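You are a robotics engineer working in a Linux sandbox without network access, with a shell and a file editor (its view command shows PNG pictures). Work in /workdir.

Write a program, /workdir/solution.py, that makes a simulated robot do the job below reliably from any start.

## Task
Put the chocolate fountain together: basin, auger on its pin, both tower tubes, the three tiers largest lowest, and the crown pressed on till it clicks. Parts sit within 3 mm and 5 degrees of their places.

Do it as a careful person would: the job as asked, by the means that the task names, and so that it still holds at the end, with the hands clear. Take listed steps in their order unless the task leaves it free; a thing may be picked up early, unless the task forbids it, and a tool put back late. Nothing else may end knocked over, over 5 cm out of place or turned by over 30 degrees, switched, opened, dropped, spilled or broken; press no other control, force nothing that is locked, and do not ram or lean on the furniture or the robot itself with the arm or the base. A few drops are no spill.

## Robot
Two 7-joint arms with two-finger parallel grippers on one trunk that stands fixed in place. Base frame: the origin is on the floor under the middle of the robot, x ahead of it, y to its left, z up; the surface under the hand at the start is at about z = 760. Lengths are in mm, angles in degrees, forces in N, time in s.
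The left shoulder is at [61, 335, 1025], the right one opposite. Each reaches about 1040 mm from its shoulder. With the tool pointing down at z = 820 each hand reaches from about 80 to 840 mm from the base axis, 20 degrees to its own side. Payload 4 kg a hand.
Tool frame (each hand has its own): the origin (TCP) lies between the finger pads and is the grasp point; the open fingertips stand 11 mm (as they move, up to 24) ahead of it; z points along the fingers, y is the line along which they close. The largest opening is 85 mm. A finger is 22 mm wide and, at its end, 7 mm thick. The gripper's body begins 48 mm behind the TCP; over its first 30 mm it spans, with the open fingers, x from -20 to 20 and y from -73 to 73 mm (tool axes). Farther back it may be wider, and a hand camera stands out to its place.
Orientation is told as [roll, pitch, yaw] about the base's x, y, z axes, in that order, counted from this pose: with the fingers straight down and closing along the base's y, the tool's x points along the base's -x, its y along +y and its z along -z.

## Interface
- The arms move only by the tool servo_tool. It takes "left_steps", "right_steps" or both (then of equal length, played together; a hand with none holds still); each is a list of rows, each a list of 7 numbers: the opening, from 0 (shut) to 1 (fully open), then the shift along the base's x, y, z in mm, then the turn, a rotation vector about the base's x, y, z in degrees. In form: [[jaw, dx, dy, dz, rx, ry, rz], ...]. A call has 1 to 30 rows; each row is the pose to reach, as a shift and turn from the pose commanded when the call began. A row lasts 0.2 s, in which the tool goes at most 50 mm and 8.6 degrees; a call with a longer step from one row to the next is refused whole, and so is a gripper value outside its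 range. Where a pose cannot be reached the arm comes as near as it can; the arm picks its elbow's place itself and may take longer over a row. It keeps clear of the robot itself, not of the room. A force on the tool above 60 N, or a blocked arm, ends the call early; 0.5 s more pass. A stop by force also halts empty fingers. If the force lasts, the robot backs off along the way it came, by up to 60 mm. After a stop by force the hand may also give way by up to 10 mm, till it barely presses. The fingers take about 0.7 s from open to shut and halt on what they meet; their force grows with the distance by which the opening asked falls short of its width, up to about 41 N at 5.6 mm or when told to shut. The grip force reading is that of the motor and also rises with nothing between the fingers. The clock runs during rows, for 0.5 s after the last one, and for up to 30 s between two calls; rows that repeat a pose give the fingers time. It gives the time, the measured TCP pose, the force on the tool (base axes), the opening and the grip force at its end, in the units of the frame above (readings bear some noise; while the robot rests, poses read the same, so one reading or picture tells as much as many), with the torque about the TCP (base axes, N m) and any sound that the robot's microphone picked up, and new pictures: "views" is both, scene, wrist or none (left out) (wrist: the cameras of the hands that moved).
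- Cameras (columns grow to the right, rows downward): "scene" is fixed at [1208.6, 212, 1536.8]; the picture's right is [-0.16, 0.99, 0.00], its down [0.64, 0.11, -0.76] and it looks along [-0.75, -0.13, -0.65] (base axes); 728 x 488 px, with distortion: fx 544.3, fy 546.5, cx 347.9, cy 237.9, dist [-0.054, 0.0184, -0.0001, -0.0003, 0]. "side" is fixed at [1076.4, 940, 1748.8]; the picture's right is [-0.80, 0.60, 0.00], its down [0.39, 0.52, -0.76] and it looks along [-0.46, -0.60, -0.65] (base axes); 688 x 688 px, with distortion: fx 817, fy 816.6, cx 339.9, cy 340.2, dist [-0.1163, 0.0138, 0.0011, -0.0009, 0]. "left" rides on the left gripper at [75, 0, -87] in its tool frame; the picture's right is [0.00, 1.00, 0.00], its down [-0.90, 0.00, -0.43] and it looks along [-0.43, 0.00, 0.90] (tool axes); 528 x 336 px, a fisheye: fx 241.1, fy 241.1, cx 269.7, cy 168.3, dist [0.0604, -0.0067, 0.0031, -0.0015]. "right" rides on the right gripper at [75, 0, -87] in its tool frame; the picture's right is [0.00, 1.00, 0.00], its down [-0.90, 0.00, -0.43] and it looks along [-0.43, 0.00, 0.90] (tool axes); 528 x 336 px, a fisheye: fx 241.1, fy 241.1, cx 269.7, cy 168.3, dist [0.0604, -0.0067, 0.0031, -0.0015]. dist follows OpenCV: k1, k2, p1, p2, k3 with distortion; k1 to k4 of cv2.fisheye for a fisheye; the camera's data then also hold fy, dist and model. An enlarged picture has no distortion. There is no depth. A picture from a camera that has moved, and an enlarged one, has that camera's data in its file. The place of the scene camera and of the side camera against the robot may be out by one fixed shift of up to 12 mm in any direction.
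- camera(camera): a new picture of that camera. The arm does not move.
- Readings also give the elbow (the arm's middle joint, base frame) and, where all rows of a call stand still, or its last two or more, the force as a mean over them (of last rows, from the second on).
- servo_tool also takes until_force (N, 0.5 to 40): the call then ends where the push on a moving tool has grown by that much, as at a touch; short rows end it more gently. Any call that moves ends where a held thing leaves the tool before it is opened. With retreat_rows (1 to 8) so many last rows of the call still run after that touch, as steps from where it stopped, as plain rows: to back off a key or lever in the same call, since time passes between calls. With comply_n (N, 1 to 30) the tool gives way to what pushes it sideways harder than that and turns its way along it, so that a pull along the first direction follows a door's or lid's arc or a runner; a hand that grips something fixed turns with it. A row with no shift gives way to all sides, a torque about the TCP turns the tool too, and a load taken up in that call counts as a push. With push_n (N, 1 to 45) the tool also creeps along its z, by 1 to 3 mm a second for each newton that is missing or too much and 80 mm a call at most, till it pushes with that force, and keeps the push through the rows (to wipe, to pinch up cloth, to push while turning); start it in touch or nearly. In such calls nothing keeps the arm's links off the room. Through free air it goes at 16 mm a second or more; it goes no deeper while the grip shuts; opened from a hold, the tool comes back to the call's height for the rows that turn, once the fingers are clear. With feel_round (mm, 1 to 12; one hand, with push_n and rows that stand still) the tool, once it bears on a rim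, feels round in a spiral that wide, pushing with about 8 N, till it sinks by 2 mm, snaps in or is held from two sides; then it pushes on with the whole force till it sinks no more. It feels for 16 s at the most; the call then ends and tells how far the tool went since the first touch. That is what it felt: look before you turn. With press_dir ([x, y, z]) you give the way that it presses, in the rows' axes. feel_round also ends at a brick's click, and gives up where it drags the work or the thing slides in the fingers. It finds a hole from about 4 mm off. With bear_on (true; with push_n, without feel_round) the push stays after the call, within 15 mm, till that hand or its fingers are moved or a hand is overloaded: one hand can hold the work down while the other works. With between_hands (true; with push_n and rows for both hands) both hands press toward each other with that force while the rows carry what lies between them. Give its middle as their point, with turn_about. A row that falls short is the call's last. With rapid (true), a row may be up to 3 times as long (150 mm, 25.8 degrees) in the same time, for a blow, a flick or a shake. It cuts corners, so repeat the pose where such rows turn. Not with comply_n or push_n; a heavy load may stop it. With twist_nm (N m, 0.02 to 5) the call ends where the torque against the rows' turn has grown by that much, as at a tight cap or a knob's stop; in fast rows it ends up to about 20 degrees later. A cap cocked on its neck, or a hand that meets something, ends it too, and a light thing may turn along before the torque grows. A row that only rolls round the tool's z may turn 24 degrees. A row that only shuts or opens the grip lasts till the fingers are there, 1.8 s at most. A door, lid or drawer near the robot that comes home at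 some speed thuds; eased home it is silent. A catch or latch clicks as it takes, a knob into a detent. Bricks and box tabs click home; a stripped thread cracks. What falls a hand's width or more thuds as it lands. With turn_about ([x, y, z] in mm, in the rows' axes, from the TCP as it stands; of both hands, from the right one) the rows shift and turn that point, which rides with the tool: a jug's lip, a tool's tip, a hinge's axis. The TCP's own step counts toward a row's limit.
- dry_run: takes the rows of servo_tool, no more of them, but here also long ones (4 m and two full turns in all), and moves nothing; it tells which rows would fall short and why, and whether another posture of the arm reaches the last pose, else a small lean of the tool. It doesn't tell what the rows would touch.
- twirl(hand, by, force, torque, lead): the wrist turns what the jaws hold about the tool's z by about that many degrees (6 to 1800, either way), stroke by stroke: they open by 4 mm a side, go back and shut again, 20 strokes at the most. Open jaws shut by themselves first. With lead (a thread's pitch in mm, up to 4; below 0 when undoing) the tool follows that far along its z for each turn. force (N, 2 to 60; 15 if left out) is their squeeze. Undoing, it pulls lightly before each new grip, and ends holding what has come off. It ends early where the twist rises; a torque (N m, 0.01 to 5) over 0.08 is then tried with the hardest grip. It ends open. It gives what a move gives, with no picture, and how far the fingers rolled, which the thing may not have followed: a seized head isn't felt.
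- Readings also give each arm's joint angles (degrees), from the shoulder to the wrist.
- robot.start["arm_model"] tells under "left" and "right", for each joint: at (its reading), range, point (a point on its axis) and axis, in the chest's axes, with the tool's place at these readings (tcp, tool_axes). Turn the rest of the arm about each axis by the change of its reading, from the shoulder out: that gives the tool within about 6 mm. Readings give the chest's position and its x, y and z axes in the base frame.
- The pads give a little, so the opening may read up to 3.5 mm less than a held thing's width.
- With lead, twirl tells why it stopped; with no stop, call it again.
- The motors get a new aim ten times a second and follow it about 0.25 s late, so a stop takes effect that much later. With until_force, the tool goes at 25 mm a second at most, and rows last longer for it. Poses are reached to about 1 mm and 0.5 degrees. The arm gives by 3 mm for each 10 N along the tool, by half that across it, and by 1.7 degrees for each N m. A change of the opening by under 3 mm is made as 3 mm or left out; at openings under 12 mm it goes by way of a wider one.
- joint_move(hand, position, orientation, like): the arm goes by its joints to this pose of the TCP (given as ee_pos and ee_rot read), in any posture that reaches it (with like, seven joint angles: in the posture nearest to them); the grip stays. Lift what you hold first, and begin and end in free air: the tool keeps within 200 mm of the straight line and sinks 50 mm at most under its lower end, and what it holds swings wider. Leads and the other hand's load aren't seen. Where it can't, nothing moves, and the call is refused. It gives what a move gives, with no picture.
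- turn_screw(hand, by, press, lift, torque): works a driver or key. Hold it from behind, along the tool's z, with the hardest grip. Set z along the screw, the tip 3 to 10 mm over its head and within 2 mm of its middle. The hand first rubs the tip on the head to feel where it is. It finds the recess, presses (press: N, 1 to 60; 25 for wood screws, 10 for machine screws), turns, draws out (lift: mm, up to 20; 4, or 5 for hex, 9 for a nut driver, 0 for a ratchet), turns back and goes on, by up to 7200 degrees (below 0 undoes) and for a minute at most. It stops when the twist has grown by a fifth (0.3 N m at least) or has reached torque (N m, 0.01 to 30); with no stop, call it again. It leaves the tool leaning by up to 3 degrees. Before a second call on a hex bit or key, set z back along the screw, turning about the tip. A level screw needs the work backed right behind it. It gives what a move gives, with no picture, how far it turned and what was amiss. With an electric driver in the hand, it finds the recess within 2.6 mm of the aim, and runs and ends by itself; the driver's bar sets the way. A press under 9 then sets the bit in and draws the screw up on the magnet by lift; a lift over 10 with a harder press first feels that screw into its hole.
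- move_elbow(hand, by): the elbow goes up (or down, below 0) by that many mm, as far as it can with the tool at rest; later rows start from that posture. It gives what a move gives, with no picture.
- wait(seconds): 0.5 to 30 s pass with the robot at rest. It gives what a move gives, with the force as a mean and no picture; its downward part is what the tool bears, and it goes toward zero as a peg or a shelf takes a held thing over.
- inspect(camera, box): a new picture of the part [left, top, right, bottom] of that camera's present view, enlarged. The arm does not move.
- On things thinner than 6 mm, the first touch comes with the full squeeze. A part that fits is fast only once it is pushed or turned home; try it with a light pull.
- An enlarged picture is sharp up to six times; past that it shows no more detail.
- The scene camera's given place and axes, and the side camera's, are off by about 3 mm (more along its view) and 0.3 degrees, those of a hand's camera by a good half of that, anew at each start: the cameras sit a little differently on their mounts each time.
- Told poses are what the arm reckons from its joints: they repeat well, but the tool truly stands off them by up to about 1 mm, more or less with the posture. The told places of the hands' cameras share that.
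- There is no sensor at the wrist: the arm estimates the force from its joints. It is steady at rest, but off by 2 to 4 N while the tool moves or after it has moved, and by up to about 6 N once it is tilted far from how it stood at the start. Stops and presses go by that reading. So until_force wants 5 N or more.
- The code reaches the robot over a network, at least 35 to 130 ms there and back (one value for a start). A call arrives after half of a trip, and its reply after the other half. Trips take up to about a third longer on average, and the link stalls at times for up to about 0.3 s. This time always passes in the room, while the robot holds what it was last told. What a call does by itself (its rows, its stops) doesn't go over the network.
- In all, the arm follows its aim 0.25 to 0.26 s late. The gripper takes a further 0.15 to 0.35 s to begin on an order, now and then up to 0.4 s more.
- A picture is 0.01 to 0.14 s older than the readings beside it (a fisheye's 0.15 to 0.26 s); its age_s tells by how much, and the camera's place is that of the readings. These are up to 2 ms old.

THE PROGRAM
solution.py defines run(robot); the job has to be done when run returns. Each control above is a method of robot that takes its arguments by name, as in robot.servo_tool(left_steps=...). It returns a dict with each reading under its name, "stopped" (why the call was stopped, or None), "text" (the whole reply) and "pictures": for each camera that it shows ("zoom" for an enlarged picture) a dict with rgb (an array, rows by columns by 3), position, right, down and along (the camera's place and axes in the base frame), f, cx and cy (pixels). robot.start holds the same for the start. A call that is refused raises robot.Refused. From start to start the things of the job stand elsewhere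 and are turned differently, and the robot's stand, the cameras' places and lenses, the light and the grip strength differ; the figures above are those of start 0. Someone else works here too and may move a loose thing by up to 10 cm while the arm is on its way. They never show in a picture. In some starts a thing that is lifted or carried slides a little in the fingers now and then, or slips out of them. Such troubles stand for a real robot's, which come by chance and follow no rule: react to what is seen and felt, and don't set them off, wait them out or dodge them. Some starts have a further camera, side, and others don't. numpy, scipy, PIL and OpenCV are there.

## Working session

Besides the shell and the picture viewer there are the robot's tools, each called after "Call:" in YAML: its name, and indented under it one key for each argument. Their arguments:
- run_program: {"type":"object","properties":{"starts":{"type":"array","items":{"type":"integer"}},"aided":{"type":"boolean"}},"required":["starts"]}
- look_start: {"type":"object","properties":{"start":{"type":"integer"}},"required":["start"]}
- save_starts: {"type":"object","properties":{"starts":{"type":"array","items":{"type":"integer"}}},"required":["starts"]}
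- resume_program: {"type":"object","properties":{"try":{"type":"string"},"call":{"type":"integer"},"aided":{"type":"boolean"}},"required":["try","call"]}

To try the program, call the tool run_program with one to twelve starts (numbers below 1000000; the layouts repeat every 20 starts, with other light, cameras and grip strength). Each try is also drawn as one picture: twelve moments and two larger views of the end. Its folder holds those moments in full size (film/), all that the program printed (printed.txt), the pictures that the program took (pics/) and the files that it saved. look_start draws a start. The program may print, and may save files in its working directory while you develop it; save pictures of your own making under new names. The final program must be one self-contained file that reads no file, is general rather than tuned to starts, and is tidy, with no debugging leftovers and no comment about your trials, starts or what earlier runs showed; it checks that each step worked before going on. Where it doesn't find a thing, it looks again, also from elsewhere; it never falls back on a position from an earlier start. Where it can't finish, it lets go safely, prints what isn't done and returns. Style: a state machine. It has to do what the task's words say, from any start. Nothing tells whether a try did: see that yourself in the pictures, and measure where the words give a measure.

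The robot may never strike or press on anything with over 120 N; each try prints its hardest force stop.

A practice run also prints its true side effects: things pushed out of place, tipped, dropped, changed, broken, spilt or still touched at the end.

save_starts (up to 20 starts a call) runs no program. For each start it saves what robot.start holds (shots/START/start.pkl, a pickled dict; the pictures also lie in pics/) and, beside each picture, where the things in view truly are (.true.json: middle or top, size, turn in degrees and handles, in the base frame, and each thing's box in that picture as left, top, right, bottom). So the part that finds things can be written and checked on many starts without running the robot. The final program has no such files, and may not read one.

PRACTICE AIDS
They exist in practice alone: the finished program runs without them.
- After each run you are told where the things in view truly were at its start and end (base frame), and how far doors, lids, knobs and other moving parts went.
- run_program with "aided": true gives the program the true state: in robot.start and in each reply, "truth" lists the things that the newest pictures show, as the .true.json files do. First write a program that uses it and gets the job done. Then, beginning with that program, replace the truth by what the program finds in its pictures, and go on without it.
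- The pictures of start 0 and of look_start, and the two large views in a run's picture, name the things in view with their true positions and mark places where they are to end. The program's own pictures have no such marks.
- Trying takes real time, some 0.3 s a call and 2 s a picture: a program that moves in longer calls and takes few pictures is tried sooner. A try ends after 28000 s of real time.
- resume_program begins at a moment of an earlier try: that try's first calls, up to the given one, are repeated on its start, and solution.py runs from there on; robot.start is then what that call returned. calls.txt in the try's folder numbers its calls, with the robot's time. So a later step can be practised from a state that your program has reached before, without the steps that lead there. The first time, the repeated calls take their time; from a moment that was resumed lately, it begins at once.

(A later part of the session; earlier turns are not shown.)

Call:
resume_program:
  try: "020_start2"
  call: 421
  aided: true

```text
start 2: the program ran to its end; ended at 1158 s after 123 calls; force stops 0; side effects: cf upper on the floor; picture: runs/027_start2/film.png
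truly, at the start (base frame, mm): fountain basin middle [419.0, 262.0, 778.0], turned 159.0 degrees; auger middle [474.0, -67.0, 842.0], turned -91.0 degrees; wide tower tube middle [500.0, -261.0, 798.0], turned -2.0 degrees; large fountain tier middle [397.0, 539.0, 779.0], turned -17.0 degrees; narrow tower tube middle [338.0, -282.0, 804.0], turned -12.0 degrees; medium fountain tier middle [345.0, -90.0, 780.0], turned -90.0 degrees; small fountain tier middle [342.0, -201.0, 777.0], turned -83.0 degrees; fountain crown middle [440.0, -381.0, 771.0], turned 169.0 degrees; spray bottle trigger middle [628.0, -358.0, 985.0], turned to -0.0 degrees (shut 0.0, open 20.0); chocolate fountain base middle [405.0, 70.0, 802.0], turned -90.0 degrees; turntable plate middle [662.0, 220.0, 871.0], turned to -0.0 degrees (shut 0.0, open 360.0); spray bottle middle [610.0, -390.0, 895.0], turned -120.0 degrees; brown tape roll middle [595.0, -20.0, 772.0], turned 110.0 degrees; cake turntable middle [662.0, 220.0, 807.0], turned 90.0 degrees; drying stand middle [473.0, -127.0, 773.0], turned -91.0 degrees; clear tape roll middle [610.0, -150.0, 772.0], turned 110.0 degrees
truly, at the end (base frame, mm): fountain basin middle [405.0, 70.0, 828.0], turned 129.0 degrees; auger middle [405.0, 70.0, 896.0], turned -93.0 degrees; wide tower tube middle [405.0, 69.0, 851.0], turned 28.0 degrees; large fountain tier middle [411.0, 311.0, 779.0], turned 119.0 degrees; medium fountain tier middle [336.0, -88.0, 780.0], turned -137.0 degrees; small fountain tier middle [339.0, -242.0, 777.0], turned -82.0 degrees; fountain crown middle [565.0, -261.0, 771.0], turned 43.0 degrees; tape hub middle [615.0, 485.0, 781.0], turned 120.0 degrees; sprinkles pouch middle [673.0, 587.0, 835.0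], turned 128.0 degrees; spray bottle trigger middle [628.0, -358.0, 985.0], turned to -0.0 degrees (shut 0.0, open 20.0); turntable plate middle [662.0, 220.0, 871.0], turned to -0.0 degrees (shut 0.0, open 360.0); cake turntable middle [662.0, 220.0, 807.0], turned 90.0 degrees; torn wrapper middle [721.0, 613.0, 760.0], its own corners [[741.0, 577.0, 760.0], [729.0, 654.0, 760.0], [701.0, 650.0, 761.0], [713.0, 573.0, 760.0]], 100% lying open; birthday candle pack middle [667.0, 708.0, 769.0], turned 90.0 degrees; drying stand middle [472.0, -127.0, 773.0], turned -91.0 degrees; spray bottle middle [610.0, -390.0, 895.0], turned -120.0 degrees
truly, parts that move: spray bottle trigger turns from 0 (shut) to 20 (open) degrees: -0 at the start, -0 to -0 on the way, -0 at the end; turntable plate turns from 0 (shut) to 360 (open) degrees: -0 at the start, -0 to -0 on the way, -0 at the end
large tier: end of practice
Not done: large tier, medium tier, small tier, crown
calls 120 cpu 120 MB 417
```

```bash
cd /workdir; d=$(ls -d runs/0*_start2 | tail -1); echo $d; cut -c1-200 $d/log.txt | grep -v "measure\|find_base\|check_tower" | head -30; cp $d/flop.png dev/e1.png
```

```text
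runs/027_start2
survey large tier t=0.0 #0
   search_tower large fount m=0.16 mid=[408.02  73.55 905.05] tilt=0.8 moved=[ 3.38  3.82 39.05]
approach large tier t=1091.4 #81
   plan left (3, 12, 180, 0, 0, 48, 40) 25.0 ASIDE [425.   366.45 814.23] [ 17.  41. -23. 131.  78.  55. -81.] [-62.  70. -28.  87. -28.  88.  55.] 0 25
   still_there large fount m=0.62 mid=[442.3  386.89 778.33] tilt=179.3 moved=[ 0.    1.26 -0.26] err=[ 0.3   1.89 -0.67] ttilt=180
   still_there large fount m=0.70 mid=[442.38 385.93 778.85] tilt=179.3 moved=[ 0.08 -0.96  0.52] err=[ 0.38  0.93 -0.15] ttilt=180
   still_there large fount m=0.56 mid=[442.5  385.91 778.83] tilt=179.3 moved=[ 0.12 -0.02 -0.03] err=[ 0.5   0.91 -0.17] ttilt=180
   #102 servo_tool [424.0, 404.7, 856.9] F [2.1, -0.7, -2.2] w 3.9 ['stopped in row 6 (left hand): touch']
   SNAP down [424.  404.7 856.9] 3.9 [424.0, 348.0, 819.0] 57
   SNAP open [423.9 404.8 856.9] 17.9 [427.0, 354.0, 817.0] 52
   SNAP back [424.4 423.9 860.8] 17.9 [426.0, 371.0, 818.0] 55
   SNAP back [423.8 444.4 863.4] 17.9 [423.0, 390.0, 818.0] 57
   SNAP back [424.2 463.9 867.5] 17.9 [423.0, 409.0, 819.0] 61
   SNAP up [424.3 463.3 898. ] 17.9 [413.0, 310.0, 780.0] 178
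large tier: end of practice
Not done: large tier, medium tier, small tier, crown
VERDICT ['narrow tube [ -83. -144. -901.] 93', 'large tier [  6. 241. -87.] 180', 'medium tier [ -69.  -158.  -126.5] 0', 'small tier [ -66.  -312.  -156.5] 0', 'crown [ 160.  -331.  -192.5] 180']
calls 120 cpu 120 MB 417
```

View /workdir/dev/e1.png

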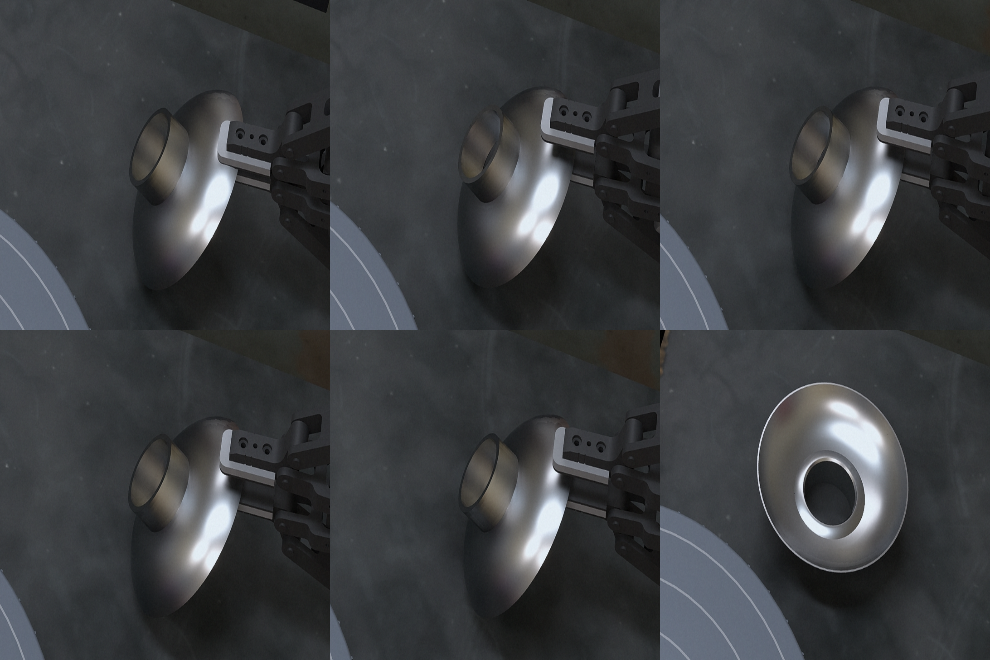

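```bash
cd /workdir && ls && wc -l src/*.py && cat dev/build.sh && cat dev/rs.sh && cat dev/resume.py && cat dev/flop.py
```

```text
__pycache__
dev
pics
runs
shots
solution.py
src
start0
  106 src/1_geometry.py
   86 src/2_shapes.py
   45 src/2b_hand.py
  155 src/2c_parts.py
  176 src/3_vision.py
  145 src/4_survey.py
  202 src/5_arm.py
  151 src/6_plan.py
  586 src/7_job.py
 1652 total
#!/bin/sh
cd /workdir
export LC_ALL=C
cat src/1_*.py src/2_*.py src/2b*.py src/2c*.py src/[3-7]_*.py > solution.py
[ "$1" = debug ] && cat dev/debug.py >> solution.py
python3 -m py_compile solution.py && wc -l solution.py
cd /workdir; sh dev/build.sh debug; cat dev/resume.py >> solution.py; echo "$1" > dev/resume.json


# ---- practice: go on from an earlier try
def run(robot):
    import glob, json
    C = json.load(open('/workdir/dev/resume.json'))
    class R:
        def __getattr__(s, n): return getattr(robot, n)
    r = R(); r.start = dict(_pickle.load(open('/workdir/shots/7/start.pkl', 'rb')))
    r.start.update({k: v for k, v in robot.wait(seconds=0.5).items() if k != 'pictures'})
    r.start['pictures'] = {side: robot.camera(camera=side)['pictures'][side] for side in SIDE}
    spy = _Spy(r); _JOB.append(spy); job = Job(spy)
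    D = _pickle.load(open(sorted(glob.glob(f"/workdir/runs/{C['try']}/survey*.pkl"), key=lambda f: int(f.split('survey')[-1][:-4]))[0], 'rb'))
    views = [View(p, Pose(*c), Pose(*h), o) for p, c, h, o in D['views']]
    job.surveys = [views]
    for arm, view in zip(job.arms.values(), (views[0], views[-1])): arm.mount = view.hand.inverse() @ view.camera
    shapes = {_NAMES[id(s)]: s for s in [BASE] + [p.shape for p in PARTS]}
    job.room.area = cv2.convexHull(np.float32(np.vstack([Pose(p, a).to_world(shapes[n].surface)[:, :2] for n, p, a in D['things'].values()])))
    job.todo = list(PARTS[C['built']:]); job.set_axis(D['things']['base'][1]); job.pin = Pose(job.axis); job.tries = 1
    if C.get('order'):
        built = list(PARTS[:C['built']]); Job.built = property(lambda s: built)
        job.todo = [p for n in C['order'] for p in PARTS if p.name == n] + [p for p in job.todo if p.name not in C['order'] and p.name not in C.get('lost', [])]
        approach, next_part = Job.approach, Job.next_part
        def a(s):
            if s.part.name not in C['order']: return None
            if s.part in PARTS[len(built) + 1:] and s.part.name in s.room.things and s.room.things[s.part.name][1].z[2] > 0.99:
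                _b.print(s.part.name, 'is upright'); s.todo.append(s.todo.pop(0)); C['order'].remove(s.todo[-1].name); s.tries = 1; return s.approach
            return approach(s)
        def n(s): built.append(s.part); r = next_part(s); s.tries = 1; return r
        Job.approach, Job.next_part = a, n
    Job.TRIES = C.get('tries', 5)
    try: job.run()
    finally:
        _verdict(spy); _pickle.dump(_FITS, open('fits.pkl', 'wb'))
        print('calls', spy.n, 'cpu', round(_time.process_time()), 'MB', __import__('resource').getrusage(0).ru_maxrss // 1024)


# ---- practice: pictures of the release
_let = Job.let_go
def _snap(job, tag):
    arm = job.arm; o = _JOB[0].camera(camera='scene'); t = _TRUTH[_NAMES[id(job.part.shape)]]
    print('   SNAP', tag, arm.pose.p, round(arm.opening, 1), t['centre'], t['tilt'])
    pic = o['pictures']['scene']; d = np.array(t['centre']) - pic['position']
    u, v = (pic['f'] * d @ pic[k] / (d @ pic['along']) + pic[c] for k, c in (('right', 'cx'), ('down', 'cy')))
    _IMS.append(cv2.resize(_JOB[0].inspect(camera='scene', box=[int(u - 50), int(v - 55), int(u + 50), int(v + 45)])['pictures']['zoom']['rgb'][:, :, ::-1], (330, 330)))
_IMS = []
def let_go(self):
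    arm = self.arm
    _snap(self, 'down')
    arm.set_jaw(max(arm.opening, self.plan.grip.width) + 14); _snap(self, 'open')
    for k in range(3):
        arm.slide(arm.pose.shifted(-20 * arm.pose.z), 6); _snap(self, 'back')
    arm.back_off(30); _snap(self, 'up')
    cv2.imwrite('flop.png', np.vstack([np.hstack(_IMS[:3]), np.hstack(_IMS[3:6])])); self.held = None; self.tries = 99
    raise Trouble('end of practice')
Job.let_go = let_go
```

```bash
cd /workdir && cat src/7_job.py
```

```text
# ---------------------------------------------------------------------------- the job

def rests(shape):
    """Sets of poses in which a loose part may be found."""
    if not shape.slender:
        return [[standing()]]
    return [[standing(), standing(TABLE + STAND)], [lying(shape, yaw) for yaw in range(0, 360, 10)]]


def measure(view, shape, guess, others, reach=8):
    """The pose of a loose part near the guess, and how many times over it matches well enough."""
    middle = shape.middle(guess)
    spins = range(0, 360, 20) if shape is AUGER else [0]
    if guess.upright:
        levels = [TABLE, TABLE + STAND] if shape.slender else [TABLE]
        poses = [Pose([*middle[:2], level]) for level in levels]
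        spread, enough = [1.5, 1.5, 0.5, 0, 0, 10 * (shape is AUGER)], 0.45
    else:
        poses = [lying(shape, bearing(guess.z) + turn + end).shifted(middle * [1, 1, 0]) for turn in range(-8, 9, 4) for end in (0, 180)]
        spread, enough = [1.5, 1.5, 0.5, 0.5, 0.5, 3], 0.26
    guesses = [pose.spun(spin) for pose in poses for spin in spins]
    pose, match = fit([view], shape, guesses, level_grid(reach), spread, others, np.eye(3))
    return pose, match / enough


def measure_fallen(views, shape, place, others):
    """The pose of a part that lies in any way near the place (a shift from the table's origin), and its match."""
    guesses = [pose.shifted(place) for pose in any_way(shape, 9, range(0, 360, 90 if shape is AUGER else 360))]
    found = []
    for view in views:
        rough, _ = fit([view], shape, guesses, grid(*np.eye(3)[:2], 18, 1.5), [2, 2, 3, 5, 5, 15], others, tries=15)
        along_sight = np.outer(np.arange(-15, 40), unit(view.camera.p - rough.p))
        found.append(fit(views, shape, [rough], along_sight, [1.5, 1.5, 1.5, 3, 3, 10], others))
    pose, match = max(found, key=lambda entry: entry[1])
    gap = pose.to_world(shape.surface)[:, 2].min() - TABLE
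    return pose.shifted(-UP * gap * (gap < 2.5)), match * (gap > -5)


class Job:
    """The state machine: each state is a method that returns the next one."""

    TRIES = 7                   # for each part

    def __init__(self, robot):
        self.arms = {side: Arm(robot, side) for side in SIDE}
        self.room = Room()
        self.todo = list(PARTS)
        self.tries = self.descents = 0
        self.surveys = []       # the views of each
        self.axis = None        # the base's foot
        self.pin = None         # its pose, turned as its square pin is, when that was last measured
        self.arm = self.plan = self.held = self.picked_at = None
        self.watching = False   # whether the other hand has the tower in view

    def run(self):
        state = self.survey
        while state:
            try:
                state = state()
            except Trouble as trouble:
                print(f'{self.part.name if self.todo else "end"}: {trouble}')
                self.tries += 1
                state = self.recover if self.tries < self.TRIES + 2 else None
        print('Not done: ' + ', '.join(part.name for part in self.todo) if self.todo else 'The fountain is together.')

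    @property
    def part(self):
        return self.todo[0]

    @property
    def built(self):
        return [part for part in PARTS if part not in self.todo]

    @property
    def watcher(self):
        return next(arm for arm in self.arms.values() if arm is not self.arm)

    @property
    def clicked(self):
        return self.part.shape is CROWN and any('snap' in arm.sounds for arm in self.arms.values())

    def on_axis(self, point):
        return np.hypot(*(point - self.axis)[:2]) < 20

    def seat_of(self, part, yaw=0.0):
        return Pose(self.axis + UP * part.seat, rotation([0, 0, yaw]))

    def set_axis(self, point):
        self.axis = np.array([point[0], point[1], TABLE])
        self.room.things['base'] = (BASE, Pose(self.axis))
        self.room.things.update({part.name: (part.shape, self.seat_of(part)) for part in self.built})

    # ------------------------------------------------------------------ looking

    def park(self, arm, watching=False):
        """Takes the hand out of the way, or only so far aside that it has the tower in view."""
        sign = SIDE[arm.side]
        if watching:
            arm.fly(*arm.lookout(self.axis + UP * 70, (50, 42), -sign * np.array([60, 75, 90])))
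        else:
            arm.fly(Pose([280, 560 * sign, 1100], hand_axes(30 * sign)))

    def use(self, arm, *poses):
        """Gives the work at these poses to this arm. The other watches the tower unless it would be in the way there."""
        points = [pose.p - back * pose.z for pose in poses for back in (0, WRIST)]
        watching = self.axis is not None and all(SIDE[arm.side] * (self.axis - point)[1] < 140 for point in points)
        if arm is not self.arm or watching != self.watching:
            self.arm, self.watching = arm, None
            self.park(self.watcher, watching)
            self.watching = watching
        return arm

    def arm_for(self, point):
        middle = 0 if self.axis is None else self.axis[1] / 2
        return self.arms['left' if point[1] > middle + 20 else 'right']

    def close_look(self, shape, pose, arm=None, yaws=range(0, 360, 30), margin=22):
        middle = shape.middle(pose)
        arm = arm or self.arm_for(middle)
        lookout, posture = arm.lookout(middle, (20, 35, 50), yaws)
        self.use(arm, lookout).fly(lookout, posture)
        return arm.look_at(shape, pose, margin)

    def survey(self):
        """Looks over the whole table, from other places each time, and finds what is still loose."""
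        self.arm, views = None, []
        offset = np.array([(0, 0), (-35, 50), (30, -50)][self.tries % 3])
        for side, arm in self.arms.items():
            self.use(arm).set_jaw(85)
            for x, y, yaw, lean in ((350, 450, 30, 0), (350, 150, 10, 0), (560, 170, 10, -15), (560, 450, 30, -15),
                                    (660, 310, 20, -20), (560, 450, 180, 0), (560, 150, 180, 0)):
                arm.fly(Pose([x + offset[0], (y + offset[1]) * SIDE[side], 1085], hand_axes(yaw * SIDE[side], lean)))
                views.append((arm, arm.look()))
        self.find_base(Survey([view for _, view in views]))
        for arm, view in views:
            view.camera = view.hand @ arm.mount
        self.surveys.append([view for _, view in views])
        survey = Survey(self.surveys[-1])
        self.find_parts(survey)
        survey.layers.clear()
        self.room.take_hull(survey)
        if self.part.name not in self.room.things:
            return self.search_tower
        return self.search_table if self.tries and not self.room.things[self.part.name][1].upright else self.approach

    def search_tower(self):
        """Looks for the part on the tower, in its seat or caught higher up."""
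        part = self.part
        spins = self.pin.yaw + np.arange(0, 360, 30) if part.shape is AUGER else [0]
        guesses = [self.seat_of(part, spin).shifted(UP * rise) for rise in np.arange(0, self.clear_of_tower() + 2, 3) for spin in spins]
        view = self.close_look(part.shape, guesses[len(guesses) // 2])
        pose, match = fit([view], part.shape, guesses, level_grid(3), [1.5, 1.5, 2, 3, 3, 10], self.room.others(part.name))
        if match < 0.42:
            return self.search_table
        self.room.things[part.name] = (part.shape, pose)
        return self.verify if self.seated(pose) else self.approach

    def changed_places(self):
        """Where the part may have fallen, on the table or in the basin: rough poses and their levels, the best first."""
        if self.part.name in self.room.things:
            yield self.room.things.pop(self.part.name)[1], 0
        shape, now, before = self.part.shape, Survey(self.surveys[-1]), Survey(self.surveys[0])
        places = []
        for level in (0, PARTS[0].seat + 3)[:1 + shape.slender]:
            for score, pose in now.candidates(shape, [rest.shifted(UP * level) for rest in any_way(shape, 15)], 12, before):
                in_basin = np.hypot(*(shape.middle(pose) - self.axis)[:2]) < BASE.radius
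                if in_basin if level else not self.room.taken(shape.middle(pose), self.part.name, 'basin'):
                    places.append((score, pose, level))
        yield from (place[1:] for place in sorted(places, key=lambda place: -place[0])[:4])

    def search_table(self):
        """Looks from three sides at the places that have changed most, for the part in whichever way it has fallen."""
        shape, best, best_match = self.part.shape, None, 0.27
        for guess, level in self.changed_places():
            views = []
            for yaw in (0, 120, 240):
                with suppress(NoWay):
                    views.append(self.close_look(shape, guess, yaws=yaw + np.array([-30, 0, 30]), margin=35))
            if len(views) > 1:
                pose, match = measure_fallen(views, shape, shape.middle(guess) * [1, 1, 0] + UP * level, self.room.others())
                if match > best_match:
                    best, best_match = pose, match
            if best_match > 0.38:
                break
        if best is None:
            raise Trouble('it is nowhere to be seen')
        self.room.things[self.part.name] = (shape, best)
        self.room.take_hull(Survey(self.surveys[-1]))
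        return self.approach

    def find_base(self, survey):
        shape, level = (BASIN, PARTS[0].seat) if self.built else (BASE, 0)
        for _, guess in survey.candidates(shape, [standing(TABLE + level)], 3):
            tower = [(part.shape, guess.shifted(UP * (part.seat - level))) for part in self.built[1:]]
            pose, match = fit([self.close_look(shape, guess)], shape, [guess], level_grid(8), [2, 2, 3, 0, 0, 0], tower)
            if match > 0.5:
                self.set_axis(pose.p)
                if self.pin is None or (len(self.built) < 2 and np.linalg.norm(self.axis - self.pin.p) > 5):
                    pins = [self.calibrate(arm, shape, level) for arm in self.arms.values()]
                    self.set_axis(np.mean([pin.p for pin in pins], 0))
                    self.pin = Pose(self.axis, rotation([0, 0, square_mean([pin.yaw for pin in pins], 1)]))
                return
        if len(self.built) != 1:
            raise Trouble('the base is nowhere to be seen')
        self.todo.insert(0, PARTS[0])       # with nothing on it yet, the basin may have come off again
        self.find_base(survey)

    def calibrate(self, arm, shape, level):
        """Finds how the camera truly sits on the hand, and the pose of the base, from views all round it or its basin."""
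        self.use(arm)
        mark, views = Pose(self.axis + UP * level), []
        for yaw, slant, distance in ((0, 20, 330), (0, 20, 230), (90, -30, 270), (180, 20, 230), (270, 10, 330)):
            pose, posture = arm.lookout(self.axis + UP * 60, (slant, slant + 15), (yaw + np.array([0, 20, 40])) * SIDE[arm.side], distance)
            arm.fly(pose, posture)
            arm.move(pose, until_force=10)
            views.append(arm.look_at(shape, mark, 8))
            views[-1].doubt = 1.0

        def place(q, view):
            return view.camera @ view.camera.nudged(q[:6]).inverse() @ mark.shifted(q[6:])

        q, match = align([(view, *visible_outline(view, shape, mark)) for view in views], place,
                         [2.5, 2.5, 2.5, 0.25, 0.25, 0.25, 3, 3, 0.5], ROUGH + FINE)
        if match < 0.55:
            raise Trouble('the views of the base do not agree')
        arm.mount = arm.mount.nudged(q[:6])
        for view in views:
            view.camera, view.doubt = view.hand @ arm.mount, 0.0
        base = mark.shifted(q[6:] - UP * level)
        pins = [fit([view], PIN, [base.spun(yaw) for yaw in range(0, 90, 10)],
                    grid(*np.eye(3)[:2], 1, 0.5), [0.5, 0.5, 0, 0, 0, 6]) for view in views]
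        return base.spun(square_mean([pin.yaw for pin, _ in pins], [match for _, match in pins]))

    def find_parts(self, survey):
        """Goes over the likely places with a close look at each, until every loose part is found."""
        for part in self.todo:
            self.room.things.pop(part.name, None)
        seen = []
        for count in (2, 6):
            for kind in (0, 1):
                likely = [(score, part, pose) for part in self.todo if part.name not in self.room.things
                          for poses in rests(part.shape)[kind:kind + 1]
                          for score, pose in survey.candidates(part.shape, poses, count + 2)]
                for score, part, guess in sorted(likely, key=lambda entry: -entry[0]):
                    middle = part.shape.middle(guess)
                    taken = self.room.taken(middle)
                    tried = any(k == kind and np.hypot(*(middle - point)[:2]) < 6 for k, point in seen)
                    if part.name in self.room.things or taken or tried or score < (0.42, 0.8)[kind] - 0.04 * (count - 2):
                        continue
                    seen.append((kind, middle))
                    self.identify(part.shape, guess)

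    def identify(self, shape, guess):
        """Notes which of the missing parts, if any, is at the guess."""
        try:
            view = self.close_look(shape, guess)
        except Trouble:
            return
        middle = shape.middle(guess)
        found = [(*measure(view, part.shape, Pose(middle - guess.z * part.shape.height / 2, guess.axes), self.room.others()), part)
                 for part in self.todo if part.name not in self.room.things and (guess.upright or part.shape.slender)]
        pose, match, part = max(found, key=lambda entry: entry[1])
        if match > 1:
            self.room.things[part.name] = (part.shape, self.find_spin(pose) if part.shape is AUGER and pose.upright else pose)

    def find_spin(self, auger):
        """The standing auger's pose, turned as the end of its flight shows when seen from its own side."""
        for _ in range(2):
            try:
                view = self.close_look(AUGER, auger, yaws=auger.yaw + np.array([172, 180, 188]))
            except Trouble:
                break
            before, _ = fit([view], AUGER, [auger], level_grid(3), [1.5, 1.5, 0.5, 0, 0, 0], self.room.others())
            turned = [before.spun(spin) for spin in range(-60, 61, 3)]
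            after, match = fit([view], FLIGHT_END, turned, level_grid(0), [0.1, 0.1, 0, 0, 0, 3])
            auger = after if match > 0.5 else before
            if before.gap_to(auger)[1] < 12:
                break
        return auger

    def still_there(self, arm):
        """Measures the part afresh from where the hand is, and gives the pose in which to take it."""
        shape, pose = self.room.things[self.part.name]
        lies = shape.slender and not pose.upright
        middle = Pose(shape.middle(pose))
        guesses = [middle.spun(turn) @ middle.inverse() @ pose for turn in ([-4, 0, 4] if lies else [0])]
        pose, match = fit([arm.look_at(shape, pose)], shape, guesses, level_grid(5),
                          [1.5, 1.5, 0.5, 0, 0, 2 * lies], self.room.others(self.part.name), np.eye(3))
        if match < (0.33 if pose.upright else 0.2):
            raise Trouble('it is no longer where it was')
        self.room.things[self.part.name] = (shape, pose)
        return pose @ self.plan.hand

    # ------------------------------------------------------------------ taking a part

    def cheapest(self, grips, goals_for, rise):
        """The best plan of both arms; one that reaches over into the other's half counts for less."""
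        near = self.arm_for(self.room.things[self.part.name][1].p)
        plans = [plan for arm in self.arms.values() for plan in plans_for(arm, self.part, grips, self.room, goals_for, rise)]
        return min(plans, key=lambda plan: plan.cost + 60 * (plan.arm is not near), default=None)

    def choose_plan(self):
        """Straight to the tower if there is room for the grip which that takes, and else to a free spot first."""
        part = self.part
        pose = self.room.things[part.name][1]
        grips = part.grips if pose.upright else part.side_grips
        seats = [self.seat_of(part, self.pin.yaw + yaw) for yaw in range(0, 360, 90 if part.shape is AUGER else 15)]
        plan = self.cheapest(grips, lambda hand: seats, self.clear_of_tower() + 25)
        if (plan is None or plan.cramped > 60) and not self.on_axis(pose.p) and self.tries < self.TRIES:
            spots = self.room.free_spots(part, 0 if pose.upright else part.tipping)
            aside = spots and self.cheapest(grips + part.spare_grips, lambda hand: [hand_uppermost(spot, hand) for spot in spots], 40)
            if aside and (plan is None or aside.cramped + 30 < plan.cramped):
                plan, aside.aside = aside, True
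        if plan is None:
            raise Trouble('neither hand can take it')
        return plan

    def approach(self):
        """Chooses hand and grip, and brings the open hand to just above the part."""
        if self.part.name not in self.room.things:
            return self.survey
        self.plan = self.choose_plan()
        shape, pose = self.room.things[self.part.name]
        pick = pose @ self.plan.hand
        arm = self.use(self.plan.arm, pick, self.plan.goal @ self.plan.hand)
        arm.fly(pick, self.plan.pick_posture)
        arm.set_jaw(85)
        if arm.view().shows(pose.to_world(shape.surface)).mean() > 0.5:
            pick = self.still_there(arm)
        arm.move(pick.shifted(70 * way_out(pose, pick)), step=25)
        return self.grasp

    def grasp(self):
        arm, grip = self.arm, self.plan.grip
        pick = self.still_there(arm)
        arm.set_jaw(self.plan.opening)
        arm.move(pick.shifted(45 * way_out(self.room.things[self.part.name][1], pick)))
        if arm.slide(pick, 10, until_force=7) and arm.pose.gap_to(pick)[0] > 2.5:
            self.room.blocked.append(pick)
            raise Trouble('the fingers met something on their way down to it')
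        if arm.pose.gap_to(self.still_there(arm))[0] > 4:
            raise Trouble('it is not between the fingers')
        arm.set_jaw(0)
        self.descents = 0
        self.held, self.picked_at = arm.pose.inverse() @ self.room.things[self.part.name][1], arm.pose
        if abs(arm.opening - grip.width) > 4:
            raise Trouble(f'the fingers hold {arm.opening:.0f} mm and not {grip.width:.0f}')
        return self.carry

    def holds(self):
        self.arm.settle()
        return self.arm.opening > self.plan.grip.width - 5

    def load(self):
        """Points all over the hand and what it holds, in the tool frame."""
        return np.vstack([hand_points(self.plan.grip.width), self.held.to_world(self.part.shape.surface)])

    def hand_for(self, rise, turn=0):
        """The hand's pose that holds the part that far over its seat."""
        return self.seat_of(self.part, self.plan.goal.yaw + turn).shifted(UP * rise) @ self.held.inverse()

    def clear_of_tower(self):
        """How far over its seat the part is clear of the tower's top."""
        return max([BASE.height] + [part.seat + part.shape.height for part in self.built]) - self.part.seat

    def transport(self, goal, then, posture):
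        """Takes the held part across to the goal, from where the hand can go on to the next."""
        arm, load, name = self.arm, self.load(), self.part.name
        way = self.room.way_across(arm, goal, load, name, self.where_to_climb(goal))
        if arm.can_follow([*way, goal, then]):
            arm.move(*way, step=30)
        else:
            up, *_, over = self.room.way_across(arm, goal, load, name, floor=CEILING - 60)
            arm.move(up, step=30)
            arm.swing(over, posture)
        arm.move(goal, step=20)

    def where_to_climb(self, goal):
        """The last share of the way to the goal at which the held part is over the bare table."""
        shape = self.part.shape
        start, end = (shape.middle(hand @ self.held) * [1, 1, 0] for hand in (self.arm.pose, goal))
        shares = np.linspace(0, 1, 21)
        patch = np.vstack([circle(radius, TABLE + level)[0] for radius in (5, shape.radius) for level in (10, 80)])
        gaps = self.room.clearances((start + shares[:, None] * (end - start))[:, None] + patch, self.part.name)
        return max(shares[gaps.min(1) > 25], default=0.0)

    def lift_off_tower(self):
        if self.on_axis(self.arm.pose.to_world(self.held.p)):
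            self.arm.back_off(max(0, self.clear_of_tower() + 25 - self.height_over_seat()))

    def set_down(self):
        """Lowers the held part until it stands on something, and lets go of it."""
        arm = self.arm
        drop = (arm.pose @ self.held).to_world(self.part.shape.surface)[:, 2].min() - TABLE
        arm.slide(arm.pose.shifted(-UP * (drop + 10)), 8, until_force=6)
        self.room.things[self.part.name] = (self.part.shape, arm.pose @ self.held)
        self.let_go()

    def carry(self):
        """Lifts the part, out from under what may overhang it, and takes it to the tower or the free spot."""
        arm = self.arm
        self.lift_off_tower()
        lifted = arm.pose.shifted(UP * (20 if (arm.pose @ self.held).upright else 8))
        shift = self.room.way_up(lifted, self.load(), self.part.name)
        arm.move(lifted, lifted.shifted(shift) if shift.any() else lifted.shifted(UP * 20), step=8)
        self.picked_at = self.picked_at.shifted(shift)
        if self.plan.aside:
            goal = self.plan.goal @ self.held.inverse()
            self.transport(goal.shifted(UP * 30), goal, self.plan.place_posture)
            self.set_down()
            self.tries += 1
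            return self.approach if self.plan.goal.upright else self.survey
        self.transport(self.hand_for(self.clear_of_tower() + 25), self.hand_for(-8), self.plan.place_posture)
        return self.line_up

    # ------------------------------------------------------------------ putting it on

    def side_view(self, shape, pose):
        """What the other hand sees of the shape, past the working hand."""
        view = self.watcher.look_at(shape, pose)
        view.in_the_way.append((self.arm.pose, self.arm.opening))
        return view

    def check_tower(self):
        """Has the other hand see that the tower is still there, follows it, and tells how far off that hand sees it."""
        name = 'basin' if self.built else 'base'
        shape, pose = self.room.things[name]
        others = self.room.others(name, self.part.name) + [(self.part.shape, self.arm.pose @ self.held)]
        found, match = fit([self.side_view(shape, pose)], shape, [pose], level_grid(8), [2, 2, 0.5, 0, 0, 0], others)
        if match < 0.25:
            raise Trouble('the tower is no longer where it was')
        if np.linalg.norm(found.p - pose.p) < 4:
            return found.p - pose.p
        self.set_axis(found.p)
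        return np.zeros(3)

    def check_grip(self, error):
        """Sees with both hands' cameras how the part sits in the fingers now."""
        arm, shape = self.arm, self.part.shape
        pads, pose = arm.pose @ Pose(self.plan.grip.point), arm.pose @ self.held
        views = [arm.look_at(shape, pose), self.side_view(shape, pose)]
        views[1].camera, views[1].doubt = views[1].camera.shifted(-error), 0.7
        plane, spread = (arm.pose.axes[:, 0], arm.pose.z), [1.5, 0.7, 1.5, 0.3, 1.5, 2]
        swung = [pads.nudged([0, 0, 0, 0, tilt, 0]) @ pads.inverse() @ pose for tilt in range(-24, 25, 4)]
        firm = fit(views, shape, [pose], grid(*plane, 1), spread, axes=arm.pose.axes)
        slid = fit(views, shape, swung, grid(*plane, 12, 1.2), spread, axes=arm.pose.axes)
        pose, match = slid if slid[1] > firm[1] + 0.04 else firm
        if match < 0.33:
            raise Trouble('it sits badly in the fingers')
        self.held = arm.pose.inverse() @ pose

    def check_hold(self):
        if not self.holds():
            raise Trouble('it has slipped out of the fingers')

    def line_up(self):
        self.use(self.arm)
        self.check_hold()
        self.check_grip(self.check_tower())
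        self.arm.move(self.hand_for(self.clear_of_tower() + 8), step=15)
        return self.lower

    def height_over_seat(self):
        return self.arm.pose.to_world(self.held.p)[2] - self.seat_of(self.part).p[2]

    def sink(self):
        """Lets the part down until it meets something, and tells whether that is its seat."""
        self.arm.slide(self.arm.pose.shifted(-UP * (self.height_over_seat() + 8)), 8, until_force=8)
        self.check_hold()
        return self.height_over_seat() < 2.5 or self.clicked

    def feel_round(self):
        self.arm.play([self.arm.row(self.arm.pose)] * 2, push_n=9, feel_round=4, press_dir=[0, 0, -1])
        return self.sink()

    def turn_onto_pin(self):
        """Tries the auger's socket on the square pin at one turn after another."""
        for turn in (7, -7, 14, -14, 21, -21, 28, -28, 35, -35, 42, -42):
            self.arm.back_off(4)
            self.arm.move(self.hand_for(self.height_over_seat(), turn))
            if self.sink():
                return True
        return False

    def lower(self):
        """Lets the part down, feels for the way on where it stops too soon, and lifts it for a new look if that fails."""
        if self.sink() or self.feel_round() or (self.turn_onto_pin() if self.part.shape is AUGER else self.feel_round()):
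            return self.release
        self.descents += 1
        if self.descents == 3:
            raise Trouble(f'it stops {self.height_over_seat():.0f} mm short of its seat')
        self.lift_off_tower()
        return self.line_up

    def let_go(self):
        arm, upright = self.arm, (self.arm.pose @ self.held).upright
        arm.set_jaw(max(arm.opening, self.plan.grip.width) + 14)
        self.held = None
        if not upright:
            arm.slide(arm.pose.shifted(-45 * arm.pose.z), 6)
        arm.back_off(30)

    def release(self):
        self.room.things[self.part.name] = (self.part.shape, self.arm.pose @ self.held)
        self.let_go()
        self.arm.move(self.arm.pose.shifted(UP * max(self.clear_of_tower(), 10)), step=20)
        return self.verify

    def seated(self, pose):
        off = pose.p - self.seat_of(self.part).p
        return np.hypot(*off[:2]) < 2.8 and abs(off[2]) < 2.8 and angle_between(pose.z, UP) < 4

    def verify(self):
        """Looks whether the part sits in its place."""
        part, arm = self.part, self.arm
        seat = self.seat_of(part, self.room.things[part.name][1].yaw)
        arm.rise()
        arm.set_jaw(85)
        view = self.close_look(part.shape, seat, arm)
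        pose, match = fit([view], part.shape, [seat], level_grid(3), [1.5, 1.5, 2, 1.5, 1.5, 3], self.room.others(part.name))
        self.room.things[part.name] = (part.shape, pose)
        if match < 0.3 or not self.seated(pose):
            raise Trouble('it does not sit in its place')
        return self.press if part.shape is CROWN and not self.clicked else self.next_part

    def press(self):
        """Lays the fingers flat across the crown and presses, a little harder each time, till it clicks."""
        crown = Pose(self.room.things[self.part.name][1].p)
        poses = [crown @ FLAT_ON_CROWN.hand(spin) for spin in range(0, 360, 15)]
        crowding = self.room.crowding(poses, hand_points(FLAT_ON_CROWN.width), self.part.name)
        ways = [(cost + crowded + abs(posture - arm.joints).max() / 100 + 20 * (arm is not self.arm), arm, pose, posture)
                for arm in self.arms.values() for pose, crowded, posture, cost in zip(poses, crowding, *arrivals(arm, poses, 130))]
        _, arm, pose, posture = min(ways, key=lambda way: way[0])
        self.use(arm, pose).fly(pose, posture)
        arm.set_jaw(FLAT_ON_CROWN.width)
        arm.move(pose.shifted(UP * 15), step=25)
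        if not arm.slide(pose.shifted(-UP * 8), 4, until_force=8):
            raise Trouble('the fingers do not meet it')
        for force in (15, 25, 35, 45):
            if not self.clicked:
                arm.play([arm.row(arm.pose)] * 12, push_n=force, press_dir=[0, 0, -1])
        for _ in range(3):
            if not self.clicked and arm.force[2] < 52:
                arm.slide(arm.pose.shifted(-UP * 1.5), 0.5)
        arm.back_off(40)
        if not self.clicked:
            raise Trouble('it has not clicked')
        return self.verify

    def next_part(self):
        self.todo.pop(0)
        self.tries = 0
        for arm in self.arms.values():
            arm.sounds = ''
        return self.approach if self.todo else self.finish

    # ------------------------------------------------------------------ ending and mending

    def take_back(self):
        """Brings the held part back over where it was taken, if the hand can get there."""
        arm = self.arm
        try:
            if np.hypot(*(arm.pose.p - self.picked_at.p)[:2]) > 5:
                self.lift_off_tower()
                self.transport(self.picked_at.shifted(UP * 30), self.picked_at, self.plan.pick_posture)
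        except Trouble as trouble:
            print(f'{self.part.name}: {trouble}')

    def recover(self):
        """Frees the hand, putting back what it holds, and starts over on the part or gives up."""
        if self.held is not None and self.holds():
            self.take_back()
            self.set_down()
        elif self.held is not None:
            self.let_go()
        for arm in self.arms.values():
            arm.rise()
        return self.survey if self.todo and self.tries < self.TRIES else self.finish

    def finish(self):
        for arm in self.arms.values():
            self.park(arm)


def run(robot):
    Job(robot).run()
```

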